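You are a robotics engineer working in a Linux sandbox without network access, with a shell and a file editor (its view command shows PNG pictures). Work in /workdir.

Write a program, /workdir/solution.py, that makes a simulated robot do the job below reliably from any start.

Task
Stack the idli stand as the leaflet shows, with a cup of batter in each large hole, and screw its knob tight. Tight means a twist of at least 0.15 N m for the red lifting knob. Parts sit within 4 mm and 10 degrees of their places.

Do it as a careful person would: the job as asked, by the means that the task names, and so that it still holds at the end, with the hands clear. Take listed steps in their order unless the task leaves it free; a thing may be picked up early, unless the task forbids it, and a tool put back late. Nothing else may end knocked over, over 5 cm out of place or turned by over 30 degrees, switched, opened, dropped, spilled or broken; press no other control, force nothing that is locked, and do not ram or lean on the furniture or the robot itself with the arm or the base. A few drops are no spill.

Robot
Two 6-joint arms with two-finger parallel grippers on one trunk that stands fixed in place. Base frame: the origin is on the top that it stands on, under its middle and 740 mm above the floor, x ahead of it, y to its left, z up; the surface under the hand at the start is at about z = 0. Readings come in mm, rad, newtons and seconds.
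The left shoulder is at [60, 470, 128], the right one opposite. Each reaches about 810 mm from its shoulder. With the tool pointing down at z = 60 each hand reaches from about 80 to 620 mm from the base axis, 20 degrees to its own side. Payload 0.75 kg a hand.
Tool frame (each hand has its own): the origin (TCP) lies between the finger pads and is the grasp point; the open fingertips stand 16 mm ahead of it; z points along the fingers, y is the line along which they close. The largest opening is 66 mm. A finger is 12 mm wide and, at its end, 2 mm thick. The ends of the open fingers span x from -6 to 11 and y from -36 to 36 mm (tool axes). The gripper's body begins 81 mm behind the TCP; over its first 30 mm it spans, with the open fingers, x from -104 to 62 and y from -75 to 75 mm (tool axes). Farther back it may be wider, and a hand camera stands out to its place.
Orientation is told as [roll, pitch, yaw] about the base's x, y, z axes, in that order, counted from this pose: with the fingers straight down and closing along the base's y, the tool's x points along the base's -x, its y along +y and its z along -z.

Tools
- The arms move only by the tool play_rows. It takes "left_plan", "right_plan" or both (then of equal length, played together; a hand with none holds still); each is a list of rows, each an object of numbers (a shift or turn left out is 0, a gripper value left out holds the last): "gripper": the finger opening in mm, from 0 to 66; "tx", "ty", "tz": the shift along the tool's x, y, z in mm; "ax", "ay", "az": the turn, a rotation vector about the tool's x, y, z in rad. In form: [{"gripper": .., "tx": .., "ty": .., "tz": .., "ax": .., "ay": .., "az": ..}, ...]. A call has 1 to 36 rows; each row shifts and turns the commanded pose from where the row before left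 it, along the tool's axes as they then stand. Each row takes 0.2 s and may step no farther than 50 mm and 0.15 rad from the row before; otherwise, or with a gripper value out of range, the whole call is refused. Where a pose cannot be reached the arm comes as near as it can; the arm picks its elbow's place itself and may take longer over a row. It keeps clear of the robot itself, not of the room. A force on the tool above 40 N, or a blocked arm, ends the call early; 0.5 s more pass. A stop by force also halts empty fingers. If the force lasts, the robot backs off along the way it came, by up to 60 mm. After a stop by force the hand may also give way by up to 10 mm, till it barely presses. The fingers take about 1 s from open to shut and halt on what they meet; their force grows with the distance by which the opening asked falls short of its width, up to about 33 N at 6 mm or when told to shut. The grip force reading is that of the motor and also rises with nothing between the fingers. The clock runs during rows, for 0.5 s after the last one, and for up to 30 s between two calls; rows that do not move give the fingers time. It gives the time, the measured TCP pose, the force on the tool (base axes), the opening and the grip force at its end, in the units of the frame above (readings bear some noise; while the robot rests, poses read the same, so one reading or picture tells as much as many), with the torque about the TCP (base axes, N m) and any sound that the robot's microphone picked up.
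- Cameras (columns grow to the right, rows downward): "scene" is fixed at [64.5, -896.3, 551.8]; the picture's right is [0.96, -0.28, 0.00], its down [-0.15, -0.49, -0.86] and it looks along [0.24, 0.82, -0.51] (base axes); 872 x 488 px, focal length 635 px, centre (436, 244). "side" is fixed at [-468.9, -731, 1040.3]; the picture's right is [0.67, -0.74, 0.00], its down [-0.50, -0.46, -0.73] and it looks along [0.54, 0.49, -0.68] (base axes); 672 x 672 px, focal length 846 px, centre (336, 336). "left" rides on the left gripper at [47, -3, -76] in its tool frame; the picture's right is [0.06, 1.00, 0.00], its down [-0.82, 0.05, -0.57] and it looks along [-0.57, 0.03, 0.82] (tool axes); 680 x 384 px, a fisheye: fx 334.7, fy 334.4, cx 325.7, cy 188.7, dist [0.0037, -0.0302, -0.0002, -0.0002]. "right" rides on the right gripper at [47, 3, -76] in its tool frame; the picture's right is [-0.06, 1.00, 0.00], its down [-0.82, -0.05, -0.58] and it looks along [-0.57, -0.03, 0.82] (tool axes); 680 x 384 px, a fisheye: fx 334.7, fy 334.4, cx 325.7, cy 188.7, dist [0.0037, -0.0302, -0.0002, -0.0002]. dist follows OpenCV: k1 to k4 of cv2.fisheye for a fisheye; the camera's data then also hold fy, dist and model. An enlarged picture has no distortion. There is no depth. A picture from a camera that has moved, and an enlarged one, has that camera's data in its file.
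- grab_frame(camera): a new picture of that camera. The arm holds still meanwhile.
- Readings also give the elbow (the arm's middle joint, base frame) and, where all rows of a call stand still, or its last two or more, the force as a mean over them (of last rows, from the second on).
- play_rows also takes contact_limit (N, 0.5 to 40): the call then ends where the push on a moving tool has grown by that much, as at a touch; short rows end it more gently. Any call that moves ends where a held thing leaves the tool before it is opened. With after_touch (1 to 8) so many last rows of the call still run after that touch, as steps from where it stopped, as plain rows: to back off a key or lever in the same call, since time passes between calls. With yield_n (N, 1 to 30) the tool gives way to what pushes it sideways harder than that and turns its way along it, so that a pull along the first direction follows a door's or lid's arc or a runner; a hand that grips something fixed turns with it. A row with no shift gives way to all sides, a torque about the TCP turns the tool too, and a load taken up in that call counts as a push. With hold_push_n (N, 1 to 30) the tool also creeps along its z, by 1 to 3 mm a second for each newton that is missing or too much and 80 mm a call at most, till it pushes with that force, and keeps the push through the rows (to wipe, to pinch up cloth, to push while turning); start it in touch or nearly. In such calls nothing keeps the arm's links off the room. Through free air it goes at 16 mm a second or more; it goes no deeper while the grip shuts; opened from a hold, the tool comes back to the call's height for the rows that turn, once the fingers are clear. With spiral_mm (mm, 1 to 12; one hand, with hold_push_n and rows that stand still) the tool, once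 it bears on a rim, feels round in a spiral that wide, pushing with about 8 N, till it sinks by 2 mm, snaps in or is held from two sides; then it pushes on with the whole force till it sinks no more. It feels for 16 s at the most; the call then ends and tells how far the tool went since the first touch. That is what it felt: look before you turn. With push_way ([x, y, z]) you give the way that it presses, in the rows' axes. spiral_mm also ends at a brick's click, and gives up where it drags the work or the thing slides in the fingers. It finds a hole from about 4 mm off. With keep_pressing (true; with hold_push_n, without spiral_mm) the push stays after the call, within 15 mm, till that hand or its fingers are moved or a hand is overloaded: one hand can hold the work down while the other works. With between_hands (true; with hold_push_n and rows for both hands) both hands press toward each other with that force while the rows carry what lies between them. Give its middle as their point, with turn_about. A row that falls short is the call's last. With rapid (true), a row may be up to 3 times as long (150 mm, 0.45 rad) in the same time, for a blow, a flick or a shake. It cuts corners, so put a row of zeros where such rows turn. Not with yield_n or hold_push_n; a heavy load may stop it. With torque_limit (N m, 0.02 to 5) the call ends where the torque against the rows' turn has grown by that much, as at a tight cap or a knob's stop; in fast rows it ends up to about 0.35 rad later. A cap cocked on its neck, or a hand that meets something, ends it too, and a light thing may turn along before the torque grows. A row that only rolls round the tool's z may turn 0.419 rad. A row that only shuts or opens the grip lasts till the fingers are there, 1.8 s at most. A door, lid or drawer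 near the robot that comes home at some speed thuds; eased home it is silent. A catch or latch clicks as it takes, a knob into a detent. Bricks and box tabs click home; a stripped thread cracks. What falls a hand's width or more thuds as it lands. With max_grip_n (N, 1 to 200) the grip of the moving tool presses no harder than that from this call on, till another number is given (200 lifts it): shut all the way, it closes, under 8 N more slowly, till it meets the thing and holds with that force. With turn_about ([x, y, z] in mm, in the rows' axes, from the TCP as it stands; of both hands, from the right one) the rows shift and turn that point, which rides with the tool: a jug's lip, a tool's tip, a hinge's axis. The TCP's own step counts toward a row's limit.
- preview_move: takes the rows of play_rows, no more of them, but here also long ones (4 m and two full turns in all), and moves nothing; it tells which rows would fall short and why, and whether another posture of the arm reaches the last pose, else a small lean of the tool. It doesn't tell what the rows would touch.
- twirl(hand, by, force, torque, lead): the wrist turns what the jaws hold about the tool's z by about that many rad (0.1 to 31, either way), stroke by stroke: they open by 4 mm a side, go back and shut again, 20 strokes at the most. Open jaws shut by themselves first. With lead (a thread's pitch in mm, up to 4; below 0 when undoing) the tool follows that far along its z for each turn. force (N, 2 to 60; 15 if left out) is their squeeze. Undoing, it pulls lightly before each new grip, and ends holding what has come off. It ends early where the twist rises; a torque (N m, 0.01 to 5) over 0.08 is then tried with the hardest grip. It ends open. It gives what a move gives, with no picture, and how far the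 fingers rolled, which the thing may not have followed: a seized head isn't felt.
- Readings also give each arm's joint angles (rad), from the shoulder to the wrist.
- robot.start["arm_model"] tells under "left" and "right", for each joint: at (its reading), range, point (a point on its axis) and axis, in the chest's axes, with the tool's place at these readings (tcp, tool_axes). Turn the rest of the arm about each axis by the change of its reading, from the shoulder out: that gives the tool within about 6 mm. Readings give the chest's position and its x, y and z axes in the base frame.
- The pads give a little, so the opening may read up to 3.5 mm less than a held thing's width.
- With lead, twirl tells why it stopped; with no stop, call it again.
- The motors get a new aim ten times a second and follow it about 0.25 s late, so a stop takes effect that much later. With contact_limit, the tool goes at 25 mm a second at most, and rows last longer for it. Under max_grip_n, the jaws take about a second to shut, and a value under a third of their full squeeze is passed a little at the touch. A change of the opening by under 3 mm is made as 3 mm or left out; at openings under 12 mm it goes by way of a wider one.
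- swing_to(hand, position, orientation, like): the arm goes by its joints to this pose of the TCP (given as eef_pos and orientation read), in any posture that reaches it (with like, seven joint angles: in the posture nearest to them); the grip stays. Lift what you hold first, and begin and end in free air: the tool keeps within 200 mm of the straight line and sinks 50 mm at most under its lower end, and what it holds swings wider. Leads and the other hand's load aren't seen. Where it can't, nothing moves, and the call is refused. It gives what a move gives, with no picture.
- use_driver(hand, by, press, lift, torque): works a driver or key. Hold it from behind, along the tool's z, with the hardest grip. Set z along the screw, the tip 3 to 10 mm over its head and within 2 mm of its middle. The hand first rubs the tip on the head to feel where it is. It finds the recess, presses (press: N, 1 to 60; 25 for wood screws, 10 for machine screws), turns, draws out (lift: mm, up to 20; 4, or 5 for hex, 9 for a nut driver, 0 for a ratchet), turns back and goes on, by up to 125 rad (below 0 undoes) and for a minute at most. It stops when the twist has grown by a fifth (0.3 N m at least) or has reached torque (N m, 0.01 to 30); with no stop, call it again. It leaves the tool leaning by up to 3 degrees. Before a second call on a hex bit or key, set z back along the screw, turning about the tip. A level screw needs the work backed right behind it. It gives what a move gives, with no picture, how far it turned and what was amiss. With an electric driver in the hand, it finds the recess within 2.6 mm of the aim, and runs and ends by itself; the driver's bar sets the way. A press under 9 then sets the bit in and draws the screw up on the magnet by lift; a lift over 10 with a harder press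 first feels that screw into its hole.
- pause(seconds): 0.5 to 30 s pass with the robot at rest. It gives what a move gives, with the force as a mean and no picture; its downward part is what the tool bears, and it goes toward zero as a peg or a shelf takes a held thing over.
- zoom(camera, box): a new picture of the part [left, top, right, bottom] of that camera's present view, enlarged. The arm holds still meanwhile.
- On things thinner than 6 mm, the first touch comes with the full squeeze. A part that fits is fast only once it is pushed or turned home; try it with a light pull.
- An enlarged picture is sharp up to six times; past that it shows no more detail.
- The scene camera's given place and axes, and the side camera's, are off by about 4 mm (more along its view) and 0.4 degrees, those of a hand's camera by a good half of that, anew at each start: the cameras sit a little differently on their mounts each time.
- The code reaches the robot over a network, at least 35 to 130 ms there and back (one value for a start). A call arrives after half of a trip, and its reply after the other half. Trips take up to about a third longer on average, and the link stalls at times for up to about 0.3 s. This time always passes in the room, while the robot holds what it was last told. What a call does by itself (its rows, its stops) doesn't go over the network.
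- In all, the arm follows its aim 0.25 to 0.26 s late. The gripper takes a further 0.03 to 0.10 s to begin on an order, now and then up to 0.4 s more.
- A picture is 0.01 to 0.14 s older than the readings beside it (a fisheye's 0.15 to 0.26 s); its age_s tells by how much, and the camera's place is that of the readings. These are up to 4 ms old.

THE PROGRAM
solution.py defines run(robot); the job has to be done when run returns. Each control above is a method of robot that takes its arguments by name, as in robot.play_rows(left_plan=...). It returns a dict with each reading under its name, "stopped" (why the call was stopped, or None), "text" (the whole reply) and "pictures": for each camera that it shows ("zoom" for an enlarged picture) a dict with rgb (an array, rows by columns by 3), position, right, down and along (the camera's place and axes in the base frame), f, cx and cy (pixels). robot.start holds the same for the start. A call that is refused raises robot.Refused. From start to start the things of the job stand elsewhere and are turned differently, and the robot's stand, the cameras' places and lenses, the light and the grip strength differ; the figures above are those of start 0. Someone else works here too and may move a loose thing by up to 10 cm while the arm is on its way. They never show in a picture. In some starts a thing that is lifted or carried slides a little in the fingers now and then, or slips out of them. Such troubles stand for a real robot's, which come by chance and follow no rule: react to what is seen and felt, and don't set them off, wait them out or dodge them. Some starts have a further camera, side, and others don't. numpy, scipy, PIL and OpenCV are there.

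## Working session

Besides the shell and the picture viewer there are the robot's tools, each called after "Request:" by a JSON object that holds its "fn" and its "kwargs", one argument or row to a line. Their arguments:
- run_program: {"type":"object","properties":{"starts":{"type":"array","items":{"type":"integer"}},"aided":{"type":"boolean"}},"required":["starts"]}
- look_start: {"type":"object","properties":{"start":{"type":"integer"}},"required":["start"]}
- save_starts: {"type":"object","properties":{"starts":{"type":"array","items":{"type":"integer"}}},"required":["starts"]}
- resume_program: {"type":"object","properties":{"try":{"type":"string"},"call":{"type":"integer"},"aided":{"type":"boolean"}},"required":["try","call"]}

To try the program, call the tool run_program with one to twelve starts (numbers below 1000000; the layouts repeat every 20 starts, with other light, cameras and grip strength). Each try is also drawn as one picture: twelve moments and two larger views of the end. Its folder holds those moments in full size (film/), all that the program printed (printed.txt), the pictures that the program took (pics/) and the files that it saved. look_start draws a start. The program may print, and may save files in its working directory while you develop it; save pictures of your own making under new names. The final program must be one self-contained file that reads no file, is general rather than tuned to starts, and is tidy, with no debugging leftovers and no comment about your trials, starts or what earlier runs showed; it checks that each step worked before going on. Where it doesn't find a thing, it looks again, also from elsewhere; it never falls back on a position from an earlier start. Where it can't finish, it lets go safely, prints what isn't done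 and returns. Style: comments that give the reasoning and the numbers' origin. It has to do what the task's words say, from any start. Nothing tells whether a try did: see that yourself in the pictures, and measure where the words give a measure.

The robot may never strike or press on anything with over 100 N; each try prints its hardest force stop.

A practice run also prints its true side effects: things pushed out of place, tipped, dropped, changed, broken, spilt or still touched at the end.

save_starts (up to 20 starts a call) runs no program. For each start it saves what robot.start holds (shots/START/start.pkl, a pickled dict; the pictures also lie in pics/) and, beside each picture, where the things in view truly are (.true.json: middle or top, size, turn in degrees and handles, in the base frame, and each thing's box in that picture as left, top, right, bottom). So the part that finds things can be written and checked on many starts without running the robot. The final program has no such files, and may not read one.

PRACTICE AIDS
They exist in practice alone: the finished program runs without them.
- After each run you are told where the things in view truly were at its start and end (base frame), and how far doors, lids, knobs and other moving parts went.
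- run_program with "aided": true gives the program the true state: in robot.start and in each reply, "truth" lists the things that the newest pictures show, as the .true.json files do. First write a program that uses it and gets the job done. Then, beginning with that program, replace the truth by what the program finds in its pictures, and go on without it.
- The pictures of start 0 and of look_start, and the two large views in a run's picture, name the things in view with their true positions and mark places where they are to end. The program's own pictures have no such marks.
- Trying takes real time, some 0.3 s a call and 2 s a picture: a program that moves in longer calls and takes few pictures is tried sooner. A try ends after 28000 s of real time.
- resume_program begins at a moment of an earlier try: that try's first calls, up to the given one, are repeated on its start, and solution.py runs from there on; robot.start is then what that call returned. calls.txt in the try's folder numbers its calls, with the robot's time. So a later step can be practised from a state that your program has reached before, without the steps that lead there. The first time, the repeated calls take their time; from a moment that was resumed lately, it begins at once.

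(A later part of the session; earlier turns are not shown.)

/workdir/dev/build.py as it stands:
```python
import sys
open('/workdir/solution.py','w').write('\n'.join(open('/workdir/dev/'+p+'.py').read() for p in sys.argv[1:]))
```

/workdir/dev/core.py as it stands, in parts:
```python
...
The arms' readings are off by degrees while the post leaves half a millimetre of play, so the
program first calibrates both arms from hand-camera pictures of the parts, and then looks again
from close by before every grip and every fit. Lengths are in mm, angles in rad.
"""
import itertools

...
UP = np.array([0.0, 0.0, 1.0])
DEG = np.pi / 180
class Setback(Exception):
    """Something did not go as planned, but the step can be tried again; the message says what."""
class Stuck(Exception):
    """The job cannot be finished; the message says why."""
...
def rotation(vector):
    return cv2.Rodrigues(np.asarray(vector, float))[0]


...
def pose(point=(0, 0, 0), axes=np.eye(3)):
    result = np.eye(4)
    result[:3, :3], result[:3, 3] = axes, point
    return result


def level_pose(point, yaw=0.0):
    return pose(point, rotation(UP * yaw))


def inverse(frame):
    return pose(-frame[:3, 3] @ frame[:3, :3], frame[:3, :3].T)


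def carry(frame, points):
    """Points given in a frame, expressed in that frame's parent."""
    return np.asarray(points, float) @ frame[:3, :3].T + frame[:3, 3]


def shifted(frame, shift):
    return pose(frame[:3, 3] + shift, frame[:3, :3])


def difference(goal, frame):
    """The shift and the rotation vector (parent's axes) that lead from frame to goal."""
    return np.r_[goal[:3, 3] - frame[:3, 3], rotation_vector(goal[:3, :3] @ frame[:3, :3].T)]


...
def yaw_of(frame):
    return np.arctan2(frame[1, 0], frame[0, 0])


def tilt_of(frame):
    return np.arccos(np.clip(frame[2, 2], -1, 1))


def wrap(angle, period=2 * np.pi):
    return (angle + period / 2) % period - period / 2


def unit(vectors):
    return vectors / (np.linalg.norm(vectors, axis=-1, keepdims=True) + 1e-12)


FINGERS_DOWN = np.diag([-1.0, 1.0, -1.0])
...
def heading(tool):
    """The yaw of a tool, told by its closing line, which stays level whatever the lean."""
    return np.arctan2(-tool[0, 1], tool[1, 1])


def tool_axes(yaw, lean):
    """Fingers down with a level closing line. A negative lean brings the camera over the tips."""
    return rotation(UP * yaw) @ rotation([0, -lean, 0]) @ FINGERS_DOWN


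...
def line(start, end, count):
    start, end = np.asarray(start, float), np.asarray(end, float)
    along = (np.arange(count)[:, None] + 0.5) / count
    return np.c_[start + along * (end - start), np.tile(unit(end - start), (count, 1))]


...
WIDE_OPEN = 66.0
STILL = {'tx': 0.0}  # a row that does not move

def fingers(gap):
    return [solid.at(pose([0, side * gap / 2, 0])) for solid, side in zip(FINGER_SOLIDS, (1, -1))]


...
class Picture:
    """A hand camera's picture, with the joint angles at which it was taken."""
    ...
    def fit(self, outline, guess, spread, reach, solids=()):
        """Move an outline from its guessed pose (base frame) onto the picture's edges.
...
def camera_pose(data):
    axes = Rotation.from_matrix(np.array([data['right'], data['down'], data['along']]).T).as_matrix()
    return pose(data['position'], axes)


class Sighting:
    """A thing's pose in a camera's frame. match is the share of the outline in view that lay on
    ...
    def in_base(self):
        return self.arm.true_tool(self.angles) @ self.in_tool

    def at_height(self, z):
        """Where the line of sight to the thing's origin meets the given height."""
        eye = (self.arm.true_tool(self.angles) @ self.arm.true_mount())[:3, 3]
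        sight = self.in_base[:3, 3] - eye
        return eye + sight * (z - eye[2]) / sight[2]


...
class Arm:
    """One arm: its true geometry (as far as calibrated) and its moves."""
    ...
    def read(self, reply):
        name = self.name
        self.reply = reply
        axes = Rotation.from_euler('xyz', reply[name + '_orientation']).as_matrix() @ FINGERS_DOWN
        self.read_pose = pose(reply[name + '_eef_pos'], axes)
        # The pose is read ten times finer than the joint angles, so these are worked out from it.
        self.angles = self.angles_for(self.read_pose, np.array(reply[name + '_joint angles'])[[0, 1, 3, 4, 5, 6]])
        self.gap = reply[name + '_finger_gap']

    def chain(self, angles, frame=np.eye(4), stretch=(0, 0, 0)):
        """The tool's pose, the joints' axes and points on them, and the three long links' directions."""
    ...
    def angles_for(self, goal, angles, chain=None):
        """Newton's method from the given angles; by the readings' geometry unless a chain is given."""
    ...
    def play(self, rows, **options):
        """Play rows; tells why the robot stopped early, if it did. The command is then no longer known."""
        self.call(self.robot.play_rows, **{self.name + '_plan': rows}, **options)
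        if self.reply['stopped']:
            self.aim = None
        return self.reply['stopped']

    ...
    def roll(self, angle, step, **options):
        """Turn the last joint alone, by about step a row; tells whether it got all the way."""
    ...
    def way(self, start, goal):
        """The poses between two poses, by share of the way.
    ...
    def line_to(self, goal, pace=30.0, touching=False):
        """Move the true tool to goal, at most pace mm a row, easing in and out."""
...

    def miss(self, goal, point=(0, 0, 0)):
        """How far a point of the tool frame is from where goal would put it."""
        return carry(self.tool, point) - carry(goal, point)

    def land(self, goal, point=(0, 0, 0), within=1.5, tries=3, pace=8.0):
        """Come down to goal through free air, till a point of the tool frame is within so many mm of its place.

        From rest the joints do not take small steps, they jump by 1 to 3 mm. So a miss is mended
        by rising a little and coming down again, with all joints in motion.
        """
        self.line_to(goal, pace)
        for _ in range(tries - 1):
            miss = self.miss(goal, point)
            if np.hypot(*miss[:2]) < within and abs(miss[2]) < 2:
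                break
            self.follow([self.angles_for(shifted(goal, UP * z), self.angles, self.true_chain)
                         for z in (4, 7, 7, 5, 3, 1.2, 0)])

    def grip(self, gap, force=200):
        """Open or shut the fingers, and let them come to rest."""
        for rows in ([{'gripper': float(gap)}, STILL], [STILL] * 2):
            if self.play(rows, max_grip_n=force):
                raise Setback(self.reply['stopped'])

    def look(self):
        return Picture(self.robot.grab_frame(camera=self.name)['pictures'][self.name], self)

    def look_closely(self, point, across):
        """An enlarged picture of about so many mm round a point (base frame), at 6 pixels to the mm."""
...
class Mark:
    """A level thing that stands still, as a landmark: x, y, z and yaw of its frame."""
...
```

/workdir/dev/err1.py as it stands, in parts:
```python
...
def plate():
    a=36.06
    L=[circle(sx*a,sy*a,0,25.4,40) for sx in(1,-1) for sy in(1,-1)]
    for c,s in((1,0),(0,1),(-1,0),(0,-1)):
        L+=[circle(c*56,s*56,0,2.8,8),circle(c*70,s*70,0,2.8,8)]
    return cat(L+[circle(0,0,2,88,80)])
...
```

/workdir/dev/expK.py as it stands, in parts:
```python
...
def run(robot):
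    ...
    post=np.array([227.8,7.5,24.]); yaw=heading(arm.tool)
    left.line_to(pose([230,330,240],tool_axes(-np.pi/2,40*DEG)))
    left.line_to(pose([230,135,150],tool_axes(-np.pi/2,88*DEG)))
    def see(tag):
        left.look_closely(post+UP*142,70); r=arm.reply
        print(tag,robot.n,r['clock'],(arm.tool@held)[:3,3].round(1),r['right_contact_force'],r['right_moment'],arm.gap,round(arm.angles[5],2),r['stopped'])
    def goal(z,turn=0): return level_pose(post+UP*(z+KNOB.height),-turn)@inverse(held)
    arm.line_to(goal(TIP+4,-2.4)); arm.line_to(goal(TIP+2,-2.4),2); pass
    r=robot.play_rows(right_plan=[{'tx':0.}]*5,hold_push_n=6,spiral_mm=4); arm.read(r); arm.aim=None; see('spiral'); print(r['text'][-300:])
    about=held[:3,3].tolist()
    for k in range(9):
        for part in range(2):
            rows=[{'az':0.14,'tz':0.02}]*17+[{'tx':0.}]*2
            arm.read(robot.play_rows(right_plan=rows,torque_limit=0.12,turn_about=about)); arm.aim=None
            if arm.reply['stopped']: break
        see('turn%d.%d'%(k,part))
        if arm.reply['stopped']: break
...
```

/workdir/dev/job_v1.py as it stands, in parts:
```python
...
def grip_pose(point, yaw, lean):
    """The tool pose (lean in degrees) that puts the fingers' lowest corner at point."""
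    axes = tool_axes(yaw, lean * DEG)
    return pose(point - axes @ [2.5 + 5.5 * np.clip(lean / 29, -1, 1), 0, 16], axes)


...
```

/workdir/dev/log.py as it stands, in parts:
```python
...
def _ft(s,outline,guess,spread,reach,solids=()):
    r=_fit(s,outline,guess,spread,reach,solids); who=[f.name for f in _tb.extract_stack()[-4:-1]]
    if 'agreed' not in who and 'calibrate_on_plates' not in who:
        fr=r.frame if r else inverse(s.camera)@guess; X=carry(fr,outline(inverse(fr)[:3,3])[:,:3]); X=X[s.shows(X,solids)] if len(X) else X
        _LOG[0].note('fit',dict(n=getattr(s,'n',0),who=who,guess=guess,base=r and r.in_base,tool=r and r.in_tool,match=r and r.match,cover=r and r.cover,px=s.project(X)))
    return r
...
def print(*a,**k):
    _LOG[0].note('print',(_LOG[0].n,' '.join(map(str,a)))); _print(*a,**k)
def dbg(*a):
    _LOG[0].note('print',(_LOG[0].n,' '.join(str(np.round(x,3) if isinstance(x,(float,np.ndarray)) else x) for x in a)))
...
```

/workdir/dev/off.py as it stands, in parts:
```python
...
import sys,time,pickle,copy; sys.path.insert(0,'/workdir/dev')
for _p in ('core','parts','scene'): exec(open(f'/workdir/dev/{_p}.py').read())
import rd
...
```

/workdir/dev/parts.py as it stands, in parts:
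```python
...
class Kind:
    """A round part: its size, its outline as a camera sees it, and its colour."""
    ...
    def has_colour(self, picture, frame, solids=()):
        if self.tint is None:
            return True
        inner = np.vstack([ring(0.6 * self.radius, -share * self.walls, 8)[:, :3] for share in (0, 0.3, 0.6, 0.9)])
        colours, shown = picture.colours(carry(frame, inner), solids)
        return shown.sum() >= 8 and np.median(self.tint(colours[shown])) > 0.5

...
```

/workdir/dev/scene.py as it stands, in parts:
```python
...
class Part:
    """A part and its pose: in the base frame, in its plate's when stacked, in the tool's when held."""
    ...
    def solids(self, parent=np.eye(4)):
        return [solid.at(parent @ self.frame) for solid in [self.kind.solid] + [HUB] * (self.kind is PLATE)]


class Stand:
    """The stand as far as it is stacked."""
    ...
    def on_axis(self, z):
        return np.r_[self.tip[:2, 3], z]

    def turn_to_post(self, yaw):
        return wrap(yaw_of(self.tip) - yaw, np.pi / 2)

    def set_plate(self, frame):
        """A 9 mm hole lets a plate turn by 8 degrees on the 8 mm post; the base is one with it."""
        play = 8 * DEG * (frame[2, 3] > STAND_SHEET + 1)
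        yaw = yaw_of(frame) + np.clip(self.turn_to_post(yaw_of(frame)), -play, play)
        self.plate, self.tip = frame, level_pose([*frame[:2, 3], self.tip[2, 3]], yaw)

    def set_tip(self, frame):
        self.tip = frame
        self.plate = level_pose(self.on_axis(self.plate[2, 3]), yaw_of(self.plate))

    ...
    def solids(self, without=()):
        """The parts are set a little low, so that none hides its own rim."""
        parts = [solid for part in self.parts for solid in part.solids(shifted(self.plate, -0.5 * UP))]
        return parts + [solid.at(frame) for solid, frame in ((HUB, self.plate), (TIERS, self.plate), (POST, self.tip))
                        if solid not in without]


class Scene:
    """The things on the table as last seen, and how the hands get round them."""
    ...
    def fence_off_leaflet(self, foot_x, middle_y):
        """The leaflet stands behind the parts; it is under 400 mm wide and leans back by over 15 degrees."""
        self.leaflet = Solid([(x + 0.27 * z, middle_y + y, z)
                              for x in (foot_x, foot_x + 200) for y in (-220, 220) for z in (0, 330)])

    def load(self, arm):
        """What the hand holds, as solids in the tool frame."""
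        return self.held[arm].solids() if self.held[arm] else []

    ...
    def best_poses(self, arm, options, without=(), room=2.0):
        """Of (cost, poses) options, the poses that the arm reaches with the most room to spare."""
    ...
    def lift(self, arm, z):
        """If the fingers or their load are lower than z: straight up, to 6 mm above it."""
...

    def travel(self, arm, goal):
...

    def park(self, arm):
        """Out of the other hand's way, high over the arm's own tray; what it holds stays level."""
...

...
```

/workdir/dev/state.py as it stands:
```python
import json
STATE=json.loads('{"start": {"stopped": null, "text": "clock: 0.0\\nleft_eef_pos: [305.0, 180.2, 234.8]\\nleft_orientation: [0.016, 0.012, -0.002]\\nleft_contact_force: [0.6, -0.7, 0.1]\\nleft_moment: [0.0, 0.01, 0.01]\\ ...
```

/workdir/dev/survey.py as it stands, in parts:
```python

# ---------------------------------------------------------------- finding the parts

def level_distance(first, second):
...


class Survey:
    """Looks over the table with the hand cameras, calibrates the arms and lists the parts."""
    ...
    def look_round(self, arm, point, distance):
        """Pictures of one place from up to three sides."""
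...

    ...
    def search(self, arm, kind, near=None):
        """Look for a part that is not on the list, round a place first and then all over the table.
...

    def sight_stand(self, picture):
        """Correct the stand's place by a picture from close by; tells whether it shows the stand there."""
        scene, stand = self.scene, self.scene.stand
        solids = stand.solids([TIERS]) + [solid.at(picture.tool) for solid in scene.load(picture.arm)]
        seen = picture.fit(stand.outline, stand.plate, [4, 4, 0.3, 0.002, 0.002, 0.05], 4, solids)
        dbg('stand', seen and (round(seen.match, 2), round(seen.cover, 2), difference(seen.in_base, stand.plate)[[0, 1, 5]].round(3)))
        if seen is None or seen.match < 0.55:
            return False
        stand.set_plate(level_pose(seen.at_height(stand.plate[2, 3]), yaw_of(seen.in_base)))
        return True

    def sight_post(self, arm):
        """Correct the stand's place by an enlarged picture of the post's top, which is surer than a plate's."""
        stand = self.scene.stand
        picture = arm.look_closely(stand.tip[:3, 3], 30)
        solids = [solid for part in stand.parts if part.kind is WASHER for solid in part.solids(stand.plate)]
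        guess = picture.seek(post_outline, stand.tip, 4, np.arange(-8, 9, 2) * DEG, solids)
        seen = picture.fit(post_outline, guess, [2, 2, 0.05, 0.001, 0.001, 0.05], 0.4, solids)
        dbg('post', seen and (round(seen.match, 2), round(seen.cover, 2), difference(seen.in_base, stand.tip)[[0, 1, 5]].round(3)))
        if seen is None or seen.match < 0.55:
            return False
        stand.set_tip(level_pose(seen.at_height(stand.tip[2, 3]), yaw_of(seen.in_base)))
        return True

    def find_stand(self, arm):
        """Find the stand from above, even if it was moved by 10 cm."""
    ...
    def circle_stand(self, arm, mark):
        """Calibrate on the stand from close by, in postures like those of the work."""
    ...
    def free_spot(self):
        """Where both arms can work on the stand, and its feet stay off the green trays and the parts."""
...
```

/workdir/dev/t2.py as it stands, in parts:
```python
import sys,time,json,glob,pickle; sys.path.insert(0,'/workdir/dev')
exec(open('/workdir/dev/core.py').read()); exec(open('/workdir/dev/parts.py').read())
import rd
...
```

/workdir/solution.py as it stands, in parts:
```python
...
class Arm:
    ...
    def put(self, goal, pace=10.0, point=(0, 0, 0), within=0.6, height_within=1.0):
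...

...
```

```bash
cd /workdir && python3 - <<'E'
p='dev/core.py'; s=open(p).read()
s=s.replace('''STILL = {'tx': 0.0}''','''FINGERTIPS = (0, 0, 16)
STILL = {'tx': 0.0}''')
s=s.replace("def miss(self, goal, point=(0, 0, 0)):","def miss(self, goal, point=FINGERTIPS):")
s=s.replace("def land(self, goal, point=(0, 0, 0), within=1.5, tries=3, pace=8.0):","def land(self, goal, point=FINGERTIPS, within=1.5, tries=3):")
s=s.replace('''        self.line_to(goal, pace)
        for _ in range(tries - 1):''','''        self.line_to(goal, 8)
        for _ in range(tries - 1):''')
s=s.replace('''    def grip(self, gap, force=200):''','''    def press(self, force, **options):
        """Creep along the fingers till they push with that force."""
        self.play([STILL] * 7, hold_push_n=force, **options)
        self.aim = None

    def grip(self, gap, force=200):''')
open(p,'w').write(s)
p='dev/survey.py'; s=open(p).read()
s=s.replace('''    def sight_stand(self, picture):''','''    def sight_stand(self, picture, solids=()):''')
s=s.replace('''        solids = stand.solids([TIERS]) + [solid.at(picture.tool) for solid in scene.load(picture.arm)]
''','''        solids = [*solids, *stand.solids([TIERS]), *(solid.at(picture.tool) for solid in scene.load(picture.arm))]
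''')
s=s.replace('''    def sight_post(self, arm):
        """Correct the stand's place by an enlarged picture of the post's top, which is surer than a plate's."""
        stand = self.scene.stand
        picture = arm.look_closely(stand.tip[:3, 3], 30)
''','''    def sight_post(self, picture):
        """The same by the post's top, enlarged from that picture; plates have play, so this is surer."""
        stand = self.scene.stand
        picture = picture.arm.look_closely(stand.tip[:3, 3], 30)
''')
open(p,'w').write(s)
p='dev/log.py'; s=open(p).read()
s=s.replace("if 'agreed' not in who and","if 'sightings' not in who and 'find' not in who and")
open(p,'w').write(s)
E
cat > dev/job.py <<'E'

# ---------------------------------------------------------------- the job

LOOKING_DOWN = -29  # degrees of lean at which the camera stands right above the fingertips
# How a part is held: how far under its frame the fingertips go, its width there, and the force in N.
Grip = collections.namedtuple('Grip', 'depth width force')
GRIPS = {CUP: Grip(9, 58, 15), SPACER: Grip(10, 20, 20), PLATE: Grip(-3, 20, 30), WASHER: Grip(5.5, 26, 20),
         KNOB: Grip(15, 30, 25)}
HEADINGS = np.arange(0, 360, 6) * DEG
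STROKE = 4.75  # of the hand's 6.1 rad of roll; the rest is for its zero's error and for tightening
TRIES = 8


def grip_pose(point, yaw, lean):
    """The tool pose (lean in degrees) that puts the fingers' lowest corner at point."""
    axes = tool_axes(yaw, lean * DEG)
    return pose(point - axes @ [2.5 + 5.5 * np.clip(lean / 29, -1, 1), 0, 16], axes)


def backed_off(tool, distance):
    """The tool shifted level, so that its camera sees past the held part what was under it."""
    return shifted(tool, -distance * unit(tool[:3, 0] * [1, 1, 0]))


class Job:
    """The left hand does the cups, the right one all that goes on the post."""

    def __init__(self, robot):
        self.left, self.right = self.arms = [Arm(robot, name) for name in ('left', 'right')]
        self.scene = Scene(self.arms)
        self.survey = Survey(self.scene)
        self.taken_from = None  # the pose at which the part in hand was picked up
        self.let_go_at = None   # where a part left the fingers, as long as it is not known where it went
        self.idle_twists = []   # the torque readings while the knob ran free

    def other(self, arm):
        return self.right if arm is self.left else self.left

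    # ------------------------------------------------------------ holding things

    @staticmethod
    def has_width(arm, width):
        """The pads give, so the opening reads up to 3.5 mm less than what they hold."""
        return -4.5 < arm.gap - width < 2.5

    def fetch(self, arm, kind, lean, plate_heading=None):
        """Pick up the loose part of this kind that is nearest to the stand, unless one is in hand."""
        scene, grip = self.scene, GRIPS[kind]
        if scene.held[arm]:
            return scene.held[arm]
        if not any(part.kind is kind for part in scene.loose):
            self.survey.search(arm, kind)
        part = min((part for part in scene.loose if part.kind is kind), default=None,
                   key=lambda part: level_distance(part.point, scene.stand.tip[:3, 3]))
        if part is None:
            raise Stuck(f'no {kind.name} is left to be found')
        depth, top = grip.depth, HUB_TOP * (kind is PLATE)
        if kind is WASHER and part.point[2] < WASHER.rest - 5:  # off its pedestal only upright fingers get at it
            lean, depth = 0, WASHER.height + 1

        def at(z, yaw):
            return grip_pose(part.point + UP * z, yaw, lean)

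        def cost(yaw):
            """Turning takes time, and a plate should come to the post with the hand turned as planned."""
            amiss = 0 if plate_heading is None else wrap(yaw - yaw_of(part.frame) - plate_heading, np.pi / 2)
            return abs(wrap(yaw - heading(arm.tool))) + 20 * abs(amiss)

        hover = max(CLUTTER_TOP - part.point[2], top) + 14
        lifted = CLUTTER_TOP + 14 - part.point[2] + kind.height - depth
        options = [(cost(yaw), [at(z, yaw) for z in (hover, -depth, lifted)]) for yaw in HEADINGS]
        tool = scene.best_poses(arm, options, [part, CLUTTER])[0]
        scene.travel(arm, tool)
        self.sight_part(arm, part)
        arm.land(at(top + 4, heading(tool)))
        goal = at(-depth, heading(tool))
        arm.line_to(shifted(arm.tool, -UP * arm.miss(goal)[2]), 6, touching=True)
        dbg('reached', arm.miss(goal))
        if arm.miss(goal)[2] > 4:
            raise Setback(f'the fingers do not get down to the {kind.name}')
        arm.grip(0, grip.force)
        dbg('gap', arm.gap, arm.reply[arm.name + '_grasp_force'], arm.miss(goal))
        if not self.has_width(arm, grip.width):
            raise Setback(f'the fingers shut to {arm.gap:.0f} mm instead of on the {kind.name}')
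        scene.loose.remove(part)
        scene.held[arm], self.taken_from = Part(kind, inverse(arm.tool) @ part.frame), part.frame
        scene.lift(arm, CLUTTER_TOP + 8)
        self.check_grip(arm)
        return scene.held[arm]

    def sight_part(self, arm, part):
        """Correct a loose part's place from right above it. If it has gone, look for it."""
        kind, picture = part.kind, arm.look()
        seen = picture.fit(kind.outline, part.frame, kind.spread, 4)
        dbg(kind.name, 'seen', seen and (round(seen.match, 2), round(seen.cover, 2), difference(seen.in_base, part.frame)[:3].round(1)))
        if seen is None or seen.match < 0.6 or not kind.has_colour(picture, seen.in_base):
            self.scene.loose.remove(part)
            self.survey.misses.append(part.point)
            self.survey.search(arm, kind, part.point)
            raise Setback(f'the {kind.name} was no longer where it had been seen')
        part.frame = level_pose(seen.at_height(part.point[2]), yaw_of(seen.in_base))

    def check_grip(self, arm):
        kind = self.scene.held[arm].kind
        if arm.gap < GRIPS[kind].width - 8:
            raise Setback(f'the {kind.name} slipped out of the fingers')

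    def measure_held(self, picture):
        """The fingers shift a part as they shut, and it may slide on the way."""
        held = self.scene.held[picture.arm]
        for slide in (0, 4, 8):
            guess = picture.tool @ pose([0, 0, slide]) @ held.frame
            seen = picture.fit(held.kind.outline, guess, held.kind.close_spread, 3.5)
            dbg('held', slide, picture.arm.gap, seen and (round(seen.match, 2), round(seen.cover, 2), (difference(seen.in_base, picture.tool @ held.frame) * [1, 1, 1, 57, 57, 57]).round(1)))
            if seen and seen.match > 0.65:
                held.frame = seen.in_tool
                return

    def release(self, arm):
        self.let_go_at = carry(arm.tool, self.scene.held[arm].point)
        self.scene.held[arm] = None
        arm.grip(WIDE_OPEN)

    def recover(self, arm):
        """After a setback: keep a part that is still held, lifting it off the post; else open the fingers."""
        scene, held = self.scene, self.scene.held[arm]
        if held is None:
            arm.grip(WIDE_OPEN)
            return
        arm.grip(0, GRIPS[held.kind].force)
        if arm.gap < GRIPS[held.kind].width - 8:
            self.release(arm)
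        elif level_distance(carry(arm.tool, held.point), scene.stand.tip[:3, 3]) < 12:
            scene.lift(arm, scene.stand.tip[2, 3] + 4)
        elif held.kind is CUP and level_distance(carry(arm.tool, held.point), scene.stand.tip[:3, 3]) < PLATE.radius:
            scene.lift(arm, scene.stand.plate[2, 3] + CUP_BAND + 2)

    # ------------------------------------------------------------ the stand

    def bring_stand_near(self):
        """Where the stand is laid out, no hand reaches over its post with the fingers down."""
        scene, arm = self.scene, self.right
        scene.park(self.left)
        self.survey.find_stand(arm)
        spot, base = self.survey.free_spot(), scene.stand.plate
        if level_distance(spot, base[:3, 3]) < 10:
            return
        # With its axes toward the left shoulder, no hole lies right behind the post.
        toward = np.arctan2(*(spot - self.left.shoulder)[1::-1])
        target = level_pose(spot, yaw_of(base) + np.clip(wrap(toward - yaw_of(base), np.pi / 2), -20 * DEG, 20 * DEG))
        options = []
        for quarter, lean in itertools.product(range(4), (-29, 20, 30, 40, 50, 60)):
            grip = pose(UP * 95, tool_axes(quarter * np.pi / 2, lean * DEG)) @ pose([-2, 0, -6])
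            before = grip @ pose([0, 0, -45])
            options.append((abs(lean) / 10, [base @ before, base @ grip, shifted(base @ grip, UP * 20),
                                             shifted(target @ grip, UP * 20), target @ before]))
        before, grip = scene.best_poses(arm, options)[:2]
        dbg('stand grip', np.degrees(heading(grip)), np.degrees(np.arcsin(-grip[2, 0])))
        scene.travel(arm, before)
        if not self.survey.sight_stand(arm.look()):
            raise Setback('the stand was no longer where it had been seen')
        arm.line_to(scene.stand.plate @ inverse(base) @ grip, 12)
        arm.grip(0, 30)
        if not self.has_width(arm, 8):
            raise Setback(f'the fingers shut to {arm.gap:.0f} mm instead of on the post')
        held = inverse(arm.tool) @ scene.stand.plate
        try:
            arm.line_to(shifted(arm.tool, UP * 20), 8)
            arm.line_to(shifted(target, UP * 20) @ inverse(held), 15)
            guess = arm.tool @ held
            seen = arm.look().fit(PLATE.outline, guess, PLATE.spread, 6, Stand(guess).solids([TIERS]))
            dbg('stand in hand', seen and (round(seen.match, 2), round(seen.cover, 2), difference(seen.in_base, guess).round(2)))
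            if seen and seen.match > 0.6:
                held = seen.in_tool
            arm.land(shifted(target, UP * 8) @ inverse(held), held[:3, 3], within=2.5)
        finally:  # wherever it has got to, it is set down
            here = arm.tool @ held
            scene.stand = Stand(level_pose([*here[:2, 3], STAND_SHEET], yaw_of(here)))
            arm.line_to(shifted(scene.stand.plate, -UP) @ inverse(held), 4, touching=True)
        arm.grip(WIDE_OPEN)
        arm.line_to(arm.tool @ pose([0, 0, -45]), 15)
        self.survey.find_stand(arm)
        dbg('stand set', difference(scene.stand.plate, target))
        if level_distance(spot, scene.stand.plate[:3, 3]) > 10:
            raise Setback('the stand did not get to its place')

    def calibrate_at_stand(self):
        mark = Mark(self.scene.stand.plate[:3, 3], yaw_of(self.scene.stand.plate))
        for arm in (self.right, self.left):
            self.scene.park(self.other(arm))
            self.survey.circle_stand(arm, mark)

    def approach(self, arm, hover, sight):
        """Carry the held part to hover(), and look at it and, by sight(picture), at the stand."""
        for second_time in (False, True):
            self.scene.travel(arm, hover())
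            self.check_grip(arm)
            picture = arm.look()
            self.measure_held(picture)
            if sight(picture) or second_time:
                return
            self.scene.park(arm)  # the empty hand has the freer view
            self.survey.find_stand(self.other(arm))
            self.scene.park(self.other(arm))

    def place(self, arm, kind, seat, put):
        """Bring a part to its seat (in the uppermost plate's frame) by put(seat), and see that it is there."""
        self.scene.park(self.other(arm))
        if self.let_go_at is None:
            put(seat)
        at_stand = level_distance(self.let_go_at, self.scene.stand.tip[:3, 3]) < PLATE.radius
        seated = at_stand and self.is_seated(arm, kind, seat)
        if not seated:
            self.survey.search(arm, kind, self.let_go_at)
        self.let_go_at = None
        if not seated:
            raise Setback(f'the {kind.name} is not in its place')

    def is_seated(self, arm, kind, seat):
        """Look from where the hand is, and if that does not show the part in its seat, from other sides."""
        stand, part = self.scene.stand, Part(kind, level_pose(seat))
        for picture in itertools.chain([arm.look()], self.survey.look_round(arm, carry(stand.plate, seat), 210)):
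            if kind is not PLATE:
                self.survey.sight_stand(picture, part.solids(stand.plate))
            guess = level_pose(carry(stand.plate, seat), yaw_of(stand.tip))
            post = [POST.at(stand.tip)] * (kind is not KNOB)
            seen = picture.fit(kind.outline, guess, kind.close_spread, 6 if kind is PLATE else 3.5, post)
            dbg('seated', seen and (round(seen.match, 2), round(seen.cover, 2), (difference(seen.in_base, guess) * [1, 1, 1, 57, 57, 57]).round(1), kind.has_colour(picture, seen.in_base, post)))
            if seen is None or seen.match < 0.6 or not kind.has_colour(picture, seen.in_base, post):
                continue
            off = difference(seen.in_base, guess)
            if np.hypot(*off[:2]) < 3.5 and abs(off[2]) < 3.5 and tilt_of(seen.in_base) < 5 * DEG:
                if kind is PLATE:
                    stand.set_plate(level_pose(seen.at_height(guess[2, 3]), yaw_of(seen.in_base)))
                stand.parts = [] if kind is PLATE else stand.parts + [part]
                return True
        return False

    # ------------------------------------------------------------ cups

    def add_cup(self):
        """The holes are filled from the far side, so that the hand never reaches over a cup."""
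        stand = self.scene.stand
        seats = [seat for seat in HOLES + UP * CUP_BAND if not any(np.allclose(seat, part.point) for part in stand.parts)]
        seat = max(seats, key=lambda seat: level_distance(carry(stand.plate, seat), self.left.shoulder))
        return lambda: self.place(self.left, CUP, seat, self.put_cup)

    def put_cup(self, seat):
        scene, stand, arm = self.scene, self.scene.stand, self.left

        def point(z):
            """A cup turns its plate as it slides in: aim it so that the plates' holes come in line."""
            turn = np.clip(stand.turn_to_post(yaw_of(stand.plate)), -2 * DEG, 2 * DEG)
            return carry(stand.plate, rotation(UP * turn) @ seat + UP * z)

        hover = CUP.height + 8  # its foot clears the other cups
        depth = GRIPS[CUP].depth
        options = [((lean - LOOKING_DOWN) / 12, [grip_pose(point(z - depth), yaw, lean) for z in (hover, 0)])
                   for yaw in HEADINGS for lean in (LOOKING_DOWN, -24, -18, -10, 0, 12)]
        tool = scene.best_poses(arm, options, [TIERS, CLUTTER])[0]
        dbg('CUP', seat[:2], np.degrees(np.arcsin(-tool[2, 0])), np.degrees(heading(tool)))
        held = self.fetch(arm, CUP, np.degrees(np.arcsin(-tool[2, 0])))

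        def goal(z, yaw):
            return level_pose(point(z), yaw) @ inverse(held.frame)

        options = [(0, [goal(z, yaw) for z in (hover, 0)]) for yaw in HEADINGS]
        yaw = yaw_of(scene.best_poses(arm, options, [TIERS, CLUTTER], room=0)[0] @ held.frame)
        self.approach(arm, lambda: goal(hover, yaw), self.survey.sight_stand)
        arm.land(goal(CUP.height - CUP_BAND + 4, yaw), held.point, within=1.8)
        arm.line_to(goal(0.5, yaw), 5, touching=True)
        dbg('down', arm.miss(goal(0, yaw), held.point))
        if arm.miss(goal(0, yaw), held.point)[2] > 6:
            raise Setback('the cup does not go into its hole')
        self.release(arm)
        arm.line_to(shifted(arm.tool, UP * 30), 10)

    # ------------------------------------------------------------ spacers, plates and the washer

    def add_on_post(self, kind, z):
        return lambda: self.place(self.right, kind, UP * z, functools.partial(self.thread, kind))

    def thread(self, kind, seat):
        scene, stand, arm = self.scene, self.scene.stand, self.right
        tip, depth = stand.tip[2, 3], GRIPS[kind].depth
        over = tip + kind.height + 10
        # With the fingertips 83 mm under the post's tip, the camera comes within 10 mm of it.
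        # The lowest parts slide the rest of the way by themselves.
        lowest = max(stand.plate[2, 3] + seat[2] + 1, tip - 83 + depth)
        options = [(0, [grip_pose(stand.on_axis(z - depth), yaw, LOOKING_DOWN) for z in (over + 15, lowest)]) for yaw in HEADINGS]
        planned = heading(scene.best_poses(arm, options, [POST, CLUTTER])[0])
        dbg('THREAD', kind.name, np.degrees(planned))
        held = self.fetch(arm, kind, LOOKING_DOWN, planned - yaw_of(stand.tip) if kind is PLATE else None)

        def goal(z, yaw):
            return level_pose(stand.on_axis(z), yaw + stand.turn_to_post(yaw) * (kind is PLATE)) @ inverse(held.frame)

        def aside(yaw):
            """From here the post's top is seen beside the part, or through one of a plate's holes."""
            tool = goal(over, yaw)
            if kind is not PLATE:
                return backed_off(tool, 24)
            return shifted(tool, -max(HOLES @ stand.tip[:3, :3].T, key=lambda hole: hole @ tool[:3, 0]))

        options = [(0, [goal(over, yaw), goal(lowest, yaw), aside(yaw), backed_off(goal(over, yaw), 40)]) for yaw in HEADINGS]
        yaw = yaw_of(scene.best_poses(arm, options, [POST, CLUTTER], room=0)[0] @ held.frame)
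        self.approach(arm, lambda: aside(yaw), self.survey.sight_post)
        foot = carry(held.frame, -UP * kind.height)
        arm.line_to(goal(over + 2, yaw), 15)
        arm.land(goal(tip + kind.height + 4, yaw), foot, within=0.8, tries=5)
        dbg('over', arm.miss(goal(tip + kind.height + 4, yaw), foot), np.degrees(heading(arm.tool)))
        # Past the tip, past the shoulder, and home. The soft arm pushes with 1 N a mm where it is blocked.
        stages = {max(level + kind.height - 7, lowest) for level in (tip, tip - TIP + SHOULDER, 0)}
        for z in sorted(stages, reverse=True):
            arm.line_to(goal(z, yaw), 6 if z == lowest else 2.5, touching=True)
            dbg('stage', z, arm.miss(goal(z, yaw), foot))
            if arm.miss(goal(z, yaw), foot)[2] > 4:
                raise Setback(f'the {kind.name} does not slide down the post')
        self.release(arm)
        scene.travel(arm, backed_off(goal(over, yaw), 40))

    # ------------------------------------------------------------ the knob

    def stroke_start(self):
        """The hand's axes, upright and turned back as far as a stroke needs."""
        return tool_axes(np.arctan2(*(self.scene.stand.tip[:3, 3] - self.right.shoulder)[1::-1]) + STROKE / 2, 0)

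    def add_knob(self):
        z = TIP - 2 * TIER + KNOB.height - 5  # the stud goes 4 mm into the bore before the thread begins
        return lambda: self.place(self.right, KNOB, UP * z, self.start_knob)

    def start_knob(self, _):
        """Feel the knob onto the stud, and give it a first turn before letting go."""
        stand, arm = self.scene.stand, self.right
        held, axes = self.fetch(arm, KNOB, 0), self.stroke_start()

        def foot():
            return carry(held.frame, -UP * KNOB.height)

        def goal(z, sideways=0.0):
            return pose(stand.tip[:3, 3] + UP * z + axes @ ([0, sideways, 0] - foot()), axes)

        self.approach(arm, lambda: backed_off(goal(10), 20), self.survey.sight_post)
        # The bore is hidden. A touch beside it tells the height at which the knob merely rests on the stud.
        heights = []
        for sideways, options in ((5.5, {}), (0.0, {'spiral_mm': 4})):
            arm.line_to(goal(10, sideways), 10)
            arm.land(goal(4, sideways), foot(), within=1.0, tries=4)
            arm.press(6, **options)
            heights.append(carry(arm.tool, foot())[2])
            dbg('pressed', arm.miss(goal(0), foot()), arm.reply['stopped'], arm.reply['right_contact_force'])
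            self.check_grip(arm)
        if heights[0] - heights[1] < 2.5:
            raise Setback('the knob does not go onto the stud')
        arm.line_to(shifted(arm.tool, -4 * UP), touching=True)  # a light push starts the thread
        arm.roll(STROKE, 0.14, torque_limit=0.12)
        dbg('first stroke', arm.miss(goal(0), foot()), arm.reply['stopped'], arm.reply['right_moment'])
        self.release(arm)

    def grip_knob(self):
        """Turn the open hand back, centre it on the knob and shut it. Returns the height of the knob's top."""
        scene, stand, arm, grip = self.scene, self.scene.stand, self.right, GRIPS[KNOB]
        knob = stand.parts[-1]

        def goal():
            return pose(carry(stand.plate, knob.point) + UP * (FINGERTIPS[2] - grip.depth), self.stroke_start())

        if np.linalg.norm(arm.miss(goal())) > 12:
            scene.travel(arm, goal())
        else:
            arm.roll(wrap(heading(arm.tool) - heading(goal()) + np.pi - 1) - np.pi + 1, 0.4)
        guess = stand.plate @ knob.frame
        seen = arm.look().fit(KNOB.outline, guess, KNOB.close_spread, 4)
        dbg('knob', seen and (round(seen.match, 2), seen.in_base[:3, 3].round(1)), arm.miss(goal()))
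        if seen and seen.match > 0.6:
            stand.set_tip(level_pose([*seen.in_base[:2, 3], stand.tip[2, 3]], yaw_of(stand.tip)))
            knob.frame = shifted(knob.frame, UP * (seen.in_base[2, 3] - guess[2, 3]))
        miss = arm.miss(goal())
        if np.hypot(*miss[:2]) > 1.5 or abs(miss[2]) > 2.5:
            arm.line_to(shifted(goal(), UP * 6), 8)
            arm.land(goal())
        arm.grip(0, grip.force)
        if not self.has_width(arm, grip.width):
            raise Setback(f'the fingers shut to {arm.gap:.0f} mm instead of on the knob')

    def screw_knob(self):
        """Stroke by stroke till the twist rises: 8 mm of thread take ten strokes at a pitch of 1 mm."""
        arm = self.right
        for _ in range(14):
            self.grip_knob()
            ran_free = arm.roll(STROKE, 0.14, torque_limit=0.12)
            dbg('stroke', ran_free, arm.angles[5], arm.reply['right_moment'], arm.reply['right_contact_force'], arm.gap)
            if ran_free:
                self.idle_twists.append(arm.reply['right_moment'][2])
            tight = not ran_free and self.tighten()
            arm.grip(WIDE_OPEN if tight else 46)
            if tight:
                return
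        raise Stuck('the knob does not get tight')

    def tighten(self):
        """Turn on in small steps, since a stop on torque springs back. Tells whether the twist is enough.

        The readings include the joint's friction, as seen while the knob ran free. The aim of
        0.25 N m leaves room for their noise. Pressing down keeps the stand from turning along.
        """
        arm, idle = self.right, np.median(self.idle_twists or [0.1])
        arm.line_to(shifted(arm.tool, -7 * UP), touching=True)
        twists = []
        while len(twists) < 22 and min(twists[-2:] or [0]) < 0.25:
            arm.roll(0.02, 0.02)
            twists.append(arm.reply['right_moment'][2] - idle)
        dbg('twists', idle, np.round(twists, 2), arm.angles[5], arm.reply['right_contact_force'])
        return min(twists[-2:]) > 0.19

    # ------------------------------------------------------------ the whole

    def steps(self):
        """What is to be done, in the leaflet's order: a name, the hand, and the step to try."""
        yield 'finding the parts', self.right, self.survey.first
        yield 'moving the stand into reach', self.right, self.bring_stand_near
        yield 'calibrating at the stand', self.right, self.calibrate_at_stand
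        for tier in (1, 2, 3):
            if tier > 1:
                yield f'the plate of tier {tier}', self.right, self.add_on_post(PLATE, TIER)
            for number in (1, 2, 3, 4):
                yield f'cup {number} of tier {tier}', self.left, self.add_cup()
            yield f'spacer {tier}', self.right, self.add_on_post(SPACER, HUB_TOP + SPACER.height)
        yield 'the washer', self.right, self.add_on_post(WASHER, HUB_TOP + SPACER.height + WASHER.height)
        yield 'setting the knob on', self.right, self.add_knob()
        yield 'screwing the knob tight', self.right, self.screw_knob

    def persist(self, name, arm, step):
        for tried in range(TRIES):
            try:
                if tried:
                    self.recover(arm)
                return step()
            except Setback as setback:
                print(f'Setback at {name}: {setback}')
        raise Stuck(f'it failed {TRIES} times')

    def withdraw(self, arm):
        """Put back what is in hand, and get clear."""
        scene = self.scene
        if scene.held[arm]:
            goal = self.taken_from @ inverse(scene.held[arm].frame)
            scene.travel(arm, shifted(goal, UP * (CLUTTER_TOP + 12)))
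            arm.line_to(goal, 6, touching=True)
            self.release(arm)
        scene.park(arm)


def run(robot):
    job = Job(robot)
    for name, arm, step in job.steps():
        try:
            job.persist(name, arm, step)
        except Stuck as reason:
            print(f'Not done: {name} and all that follows, as {reason}.')
            break
    else:
        print('Done: the stand is stacked and its knob is tight.')
    for arm in job.arms:
        try:
            job.persist('withdrawing', arm, functools.partial(job.withdraw, arm))
        except Stuck:
            print(f'Not done: the {arm.name} hand could not withdraw.')
E
sed -i 's/^import itertools$/import collections\nimport functools\nimport itertools/' dev/core.py
python3 dev/build.py core parts scene survey job log && python3 -c "
import ast;ast.parse(open('solution.py').read())" && python3 -m pyflakes solution.py 2>&1 | head; wc -l solution.py
```

```text
python3.13: No module named pyflakes
1800 solution.py
```

```bash
cd /workdir && cat > dev/mock.py <<'E'
# dev only: kinematic mock, vision always confirms the guess
import sys,pickle,json,glob,time,copy
for _p in ('core','parts','scene','survey','job'): exec(compile(open(f'/workdir/dev/{_p}.py').read(),_p,'exec'))
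np.set_printoptions(suppress=True,linewidth=200,precision=1)
V=len(sys.argv)==2
def dbg(*a):
    if V and a[0] in('CUP','THREAD','spot','stand grip','over','stroke','twists'): print(*a)
Arm.SAG=Arm.SAG*0; Arm.PLAY=Arm.PLAY*0; Arm.PLAY_PER_LOAD=Arm.PLAY_PER_LOAD*0
class Mock:
    class Refused(Exception): pass
    def __init__(s,st):
        s.start=pickle.load(open(f'/workdir/shots/{st}/start.pkl','rb')); s.k={n:Arm(s,n) for n in('left','right')}; s.t=0; s.n=0; s.w=0; s.turn=0; s.pics=0
    def reply(s,stopped=None,m=0.09):
        r=dict(stopped=stopped); s.n+=1
        for n,a in s.k.items():
            T=a.chain(a.angles)[0]; r[n+'_eef_pos']=T[:3,3].tolist(); r[n+'_orientation']=Rotation.from_matrix(T[:3,:3]@FINGERS_DOWN).as_euler('xyz').tolist()
            r[n+'_joint angles']=np.insert(a.angles,2,0).tolist(); r[n+'_finger_gap']=a.gap; r[n+'_moment']=[0,0,m]; r[n+'_contact_force']=[0,0,0]; r[n+'_grasp_force']=0
        return r
    def play_rows(s,left_plan=None,right_plan=None,**o):
        a=s.k['left' if left_plan else 'right']; rows=left_plan or right_plan; assert len(rows)<=36,len(rows); s.t+=.5+.2*len(rows); stop=None
        for r in rows:
            t=np.array([r.get(k,0) for k in('tx','ty','tz')]); w=np.array([r.get(k,0) for k in('ax','ay','az')])
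            assert np.linalg.norm(t)<=50 and (np.linalg.norm(w)<=.15 or set(r)=={'az'} and abs(w[2])<=.419),r
            if 'gripper' in r: a.gap=r['gripper'] or WIDTH[0]; s.t+=1
            a.angles=a.angles_for(a.chain(a.angles)[0]@pose(t,rotation(w)),a.angles)
            assert (a.angles>a.limits[:,0]).all() and (a.angles<a.limits[:,1]).all(),a.angles
            if 'torque_limit' in o:
                s.turn+=w[2]
                if s.turn>38: stop='torque'; break
        if 'hold_push_n' in o: a.angles=a.angles_for(a.chain(a.angles)[0]@pose([0,0,4+4.4*('spiral_mm' in o)]),a.angles)
        return s.reply(stop,.4 if s.turn>38 else .09)
    def swing_to(s,**k): s.t+=1; return s.reply()
    def grab_frame(s,camera):
        a=s.k[camera]; c=a.chain(a.angles)[0]@a.mount; s.pics+=1
        return dict(pictures={camera:{**s.start['pictures'][camera],'position':c[:3,3],'right':c[:3,0],'down':c[:3,1],'along':c[:3,2]}})
    def zoom(s,camera,box): return dict(pictures=dict(zoom=s.grab_frame(camera)['pictures'][camera]))
Picture.fit=lambda s,o,g,*a,**k: Sighting(s,inverse(s.camera)@g,np.eye(6),.9,.9)
Picture.seek=lambda s,o,g,*a,**k: g
Kind.has_colour=lambda *a: True
WIDTH=[8]; _fetch=Job.fetch
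def fetch(s,arm,kind,*a): WIDTH[0]=GRIPS[kind].width-1.5; return _fetch(s,arm,kind,*a)
Job.fetch=fetch
for st in map(int,sys.argv[1:]):
    th={}
    for f in glob.glob(f'/workdir/shots/{st}/pics/*.true.json'):
        for t in json.load(open(f))['things']: th[(t['name'],tuple(t['centre']))]=t
    def first(s):
        sc=s.scene
        for a in s.arms: sc.park(a)
        for (n,c),t in th.items():
            if 'base' in n: sc.stand=Stand(level_pose([*c[:2],24],wrap(t['yaw']*DEG,np.pi/2))); B=np.array([*c[:2],0])
            else:
                k=CUP if 'cup' in n else SPACER if 'spacer' in n else PLATE if 'plate' in n else None
                if k: sc.loose.append(Part(k,level_pose([*c[:2],k.rest],t['yaw']*DEG)))
        for k,cnt,ds in((CUP,12,[(x,y) for x in(-155,-50,55) for y in(190,282,374,466)]),(SPACER,3,[(-150,-158),(-150,-213),(-150,-268)]),(PLATE,2,[(24,-214),(-108,-404)]),(WASHER,1,[(64,-367)]),(KNOB,1,[(66,-440)])):
            for d in sorted(ds,key=lambda d:-min([level_distance(p.point,B[:2]+d) for p in sc.loose if p.kind is k]+[999]))[:cnt-sum(p.kind is k for p in sc.loose)]: sc.loose.append(Part(k,level_pose([*(B[:2]+d),k.rest])))
        sc.unknown=[]; sc.fence_off_leaflet(max(B[0],*[p.point[0] for p in sc.loose if p.kind is PLATE])+88,B[1])
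        Survey.free_spot=lambda s:np.array([220-20*(B[1]>40),np.clip(5,B[1]-20,B[1]+45),24])
    Survey.first=first; WIDTH[0]=7.5
    t=time.time(); r=Mock(st); print('== start',st,end=' '); run(r); print('   calls',r.n,'pics',r.pics,'clock',round(r.t),'cpu',round(time.time()-t),flush=True)
E
timeout 550 python3 dev/mock.py 0 2>&1 | tail -60
```

```text
== start 0 stand grip 87.00000000000001 20.0
CUP [ 36.1 -36.1] -29.000000000000004 18.0
CUP [-36.1 -36.1] -29.000000000000004 -162.00000000000003
CUP [36.1 36.1] -29.000000000000004 72.0
CUP [-36.1  36.1] -24.000000000000004 156.0
THREAD spacer -162.00000000000003
over [ 0. -0. -0.] -163.0016217046756
THREAD plate -162.00000000000003
over [-0. -0. -0.] -74.00478651818378
CUP [ 36.1 -36.1] -29.000000000000004 18.0
CUP [-36.1 -36.1] -29.000000000000004 -162.00000000000003
CUP [36.1 36.1] -29.000000000000004 72.0
CUP [-36.1  36.1] -29.000000000000004 150.0
THREAD spacer 174.0
over [ 0. -0. -0.] 172.9996092318453
THREAD plate 174.0
over [-0.  0.  0.] 171.99624384063782
CUP [ 36.1 -36.1] -29.000000000000004 150.0
CUP [-36.1 -36.1] -18.0 48.00000000000001
CUP [36.1 36.1] -29.000000000000004 72.0
CUP [-36.1  36.1] -29.000000000000004 150.0
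THREAD spacer 174.0
over [-0.  0. -0.] 174.01484774054168
THREAD washer 168.0
over [-0. -0. -0.] 167.99797805250893
stroke True 2.3733462268566177 [0, 0, 0.09] [0, 0, 0] 28.5
stroke True 2.3734618011355497 [0, 0, 0.09] [0, 0, 0] 28.5
stroke True 2.3733475633744847 [0, 0, 0.09] [0, 0, 0] 28.5
stroke True 2.3732334152730132 [0, 0, 0.09] [0, 0, 0] 28.5
stroke True 2.37311936239068 [0, 0, 0.09] [0, 0, 0] 28.5
stroke True 2.3730054045544215 [0, 0, 0.09] [0, 0, 0] 28.5
stroke False 2.3728915415910907 [0, 0, 0.4] [0, 0, 0] 28.5
twists 0.09 [0.3] 2.392831424096285 [0, 0, 0]
Done: the stand is stacked and its knob is tight.
   calls 395 pics 91 clock 1080 cpu 24
```

```bash
cd /workdir && python3 - <<'E'
p='dev/job.py'; s=open(p).read()
s=s.replace('''        twists = []
        while len(twists) < 22 and min(twists[-2:] or [0]) < 0.25:''','''        twists = [0.0]
        while len(twists) < 22 and min(twists[-2:]) < 0.25:''')
open(p,'w').write(s)
E
python3 dev/build.py core parts scene survey job log
(OMP_NUM_THREADS=1 OPENBLAS_NUM_THREADS=1 timeout 560 python3 dev/mock.py 1 2 3 4 5 6 7 8 9 10 > /tmp/m1.txt 2>&1 &  OMP_NUM_THREADS=1 OPENBLAS_NUM_THREADS=1 timeout 560 python3 dev/mock.py 11 12 13 14 15 16 17 18 19 > /tmp/m2.txt 2>&1; wait); cat /tmp/m1.txt /tmp/m2.txt | cut -c1-150 | grep -v calls
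```

```text
== start 1 Done: the stand is stacked and its knob is tight.
== start 2 Done: the stand is stacked and its knob is tight.
== start 3 Done: the stand is stacked and its knob is tight.
== start 4 Done: the stand is stacked and its knob is tight.
== start 5 Done: the stand is stacked and its knob is tight.
== start 6 Done: the stand is stacked and its knob is tight.
== start 7 Done: the stand is stacked and its knob is tight.
== start 8 Done: the stand is stacked and its knob is tight.
== start 9 Done: the stand is stacked and its knob is tight.
== start 10 Done: the stand is stacked and its knob is tight.
== start 11 Done: the stand is stacked and its knob is tight.
== start 12 Done: the stand is stacked and its knob is tight.
== start 13 Done: the stand is stacked and its knob is tight.
== start 14 Done: the stand is stacked and its knob is tight.
== start 15 Done: the stand is stacked and its knob is tight.
== start 16 Done: the stand is stacked and its knob is tight.
== start 17 Done: the stand is stacked and its knob is tight.
== start 18 Done: the stand is stacked and its knob is tight.
== start 19 Done: the stand is stacked and its knob is tight.
```

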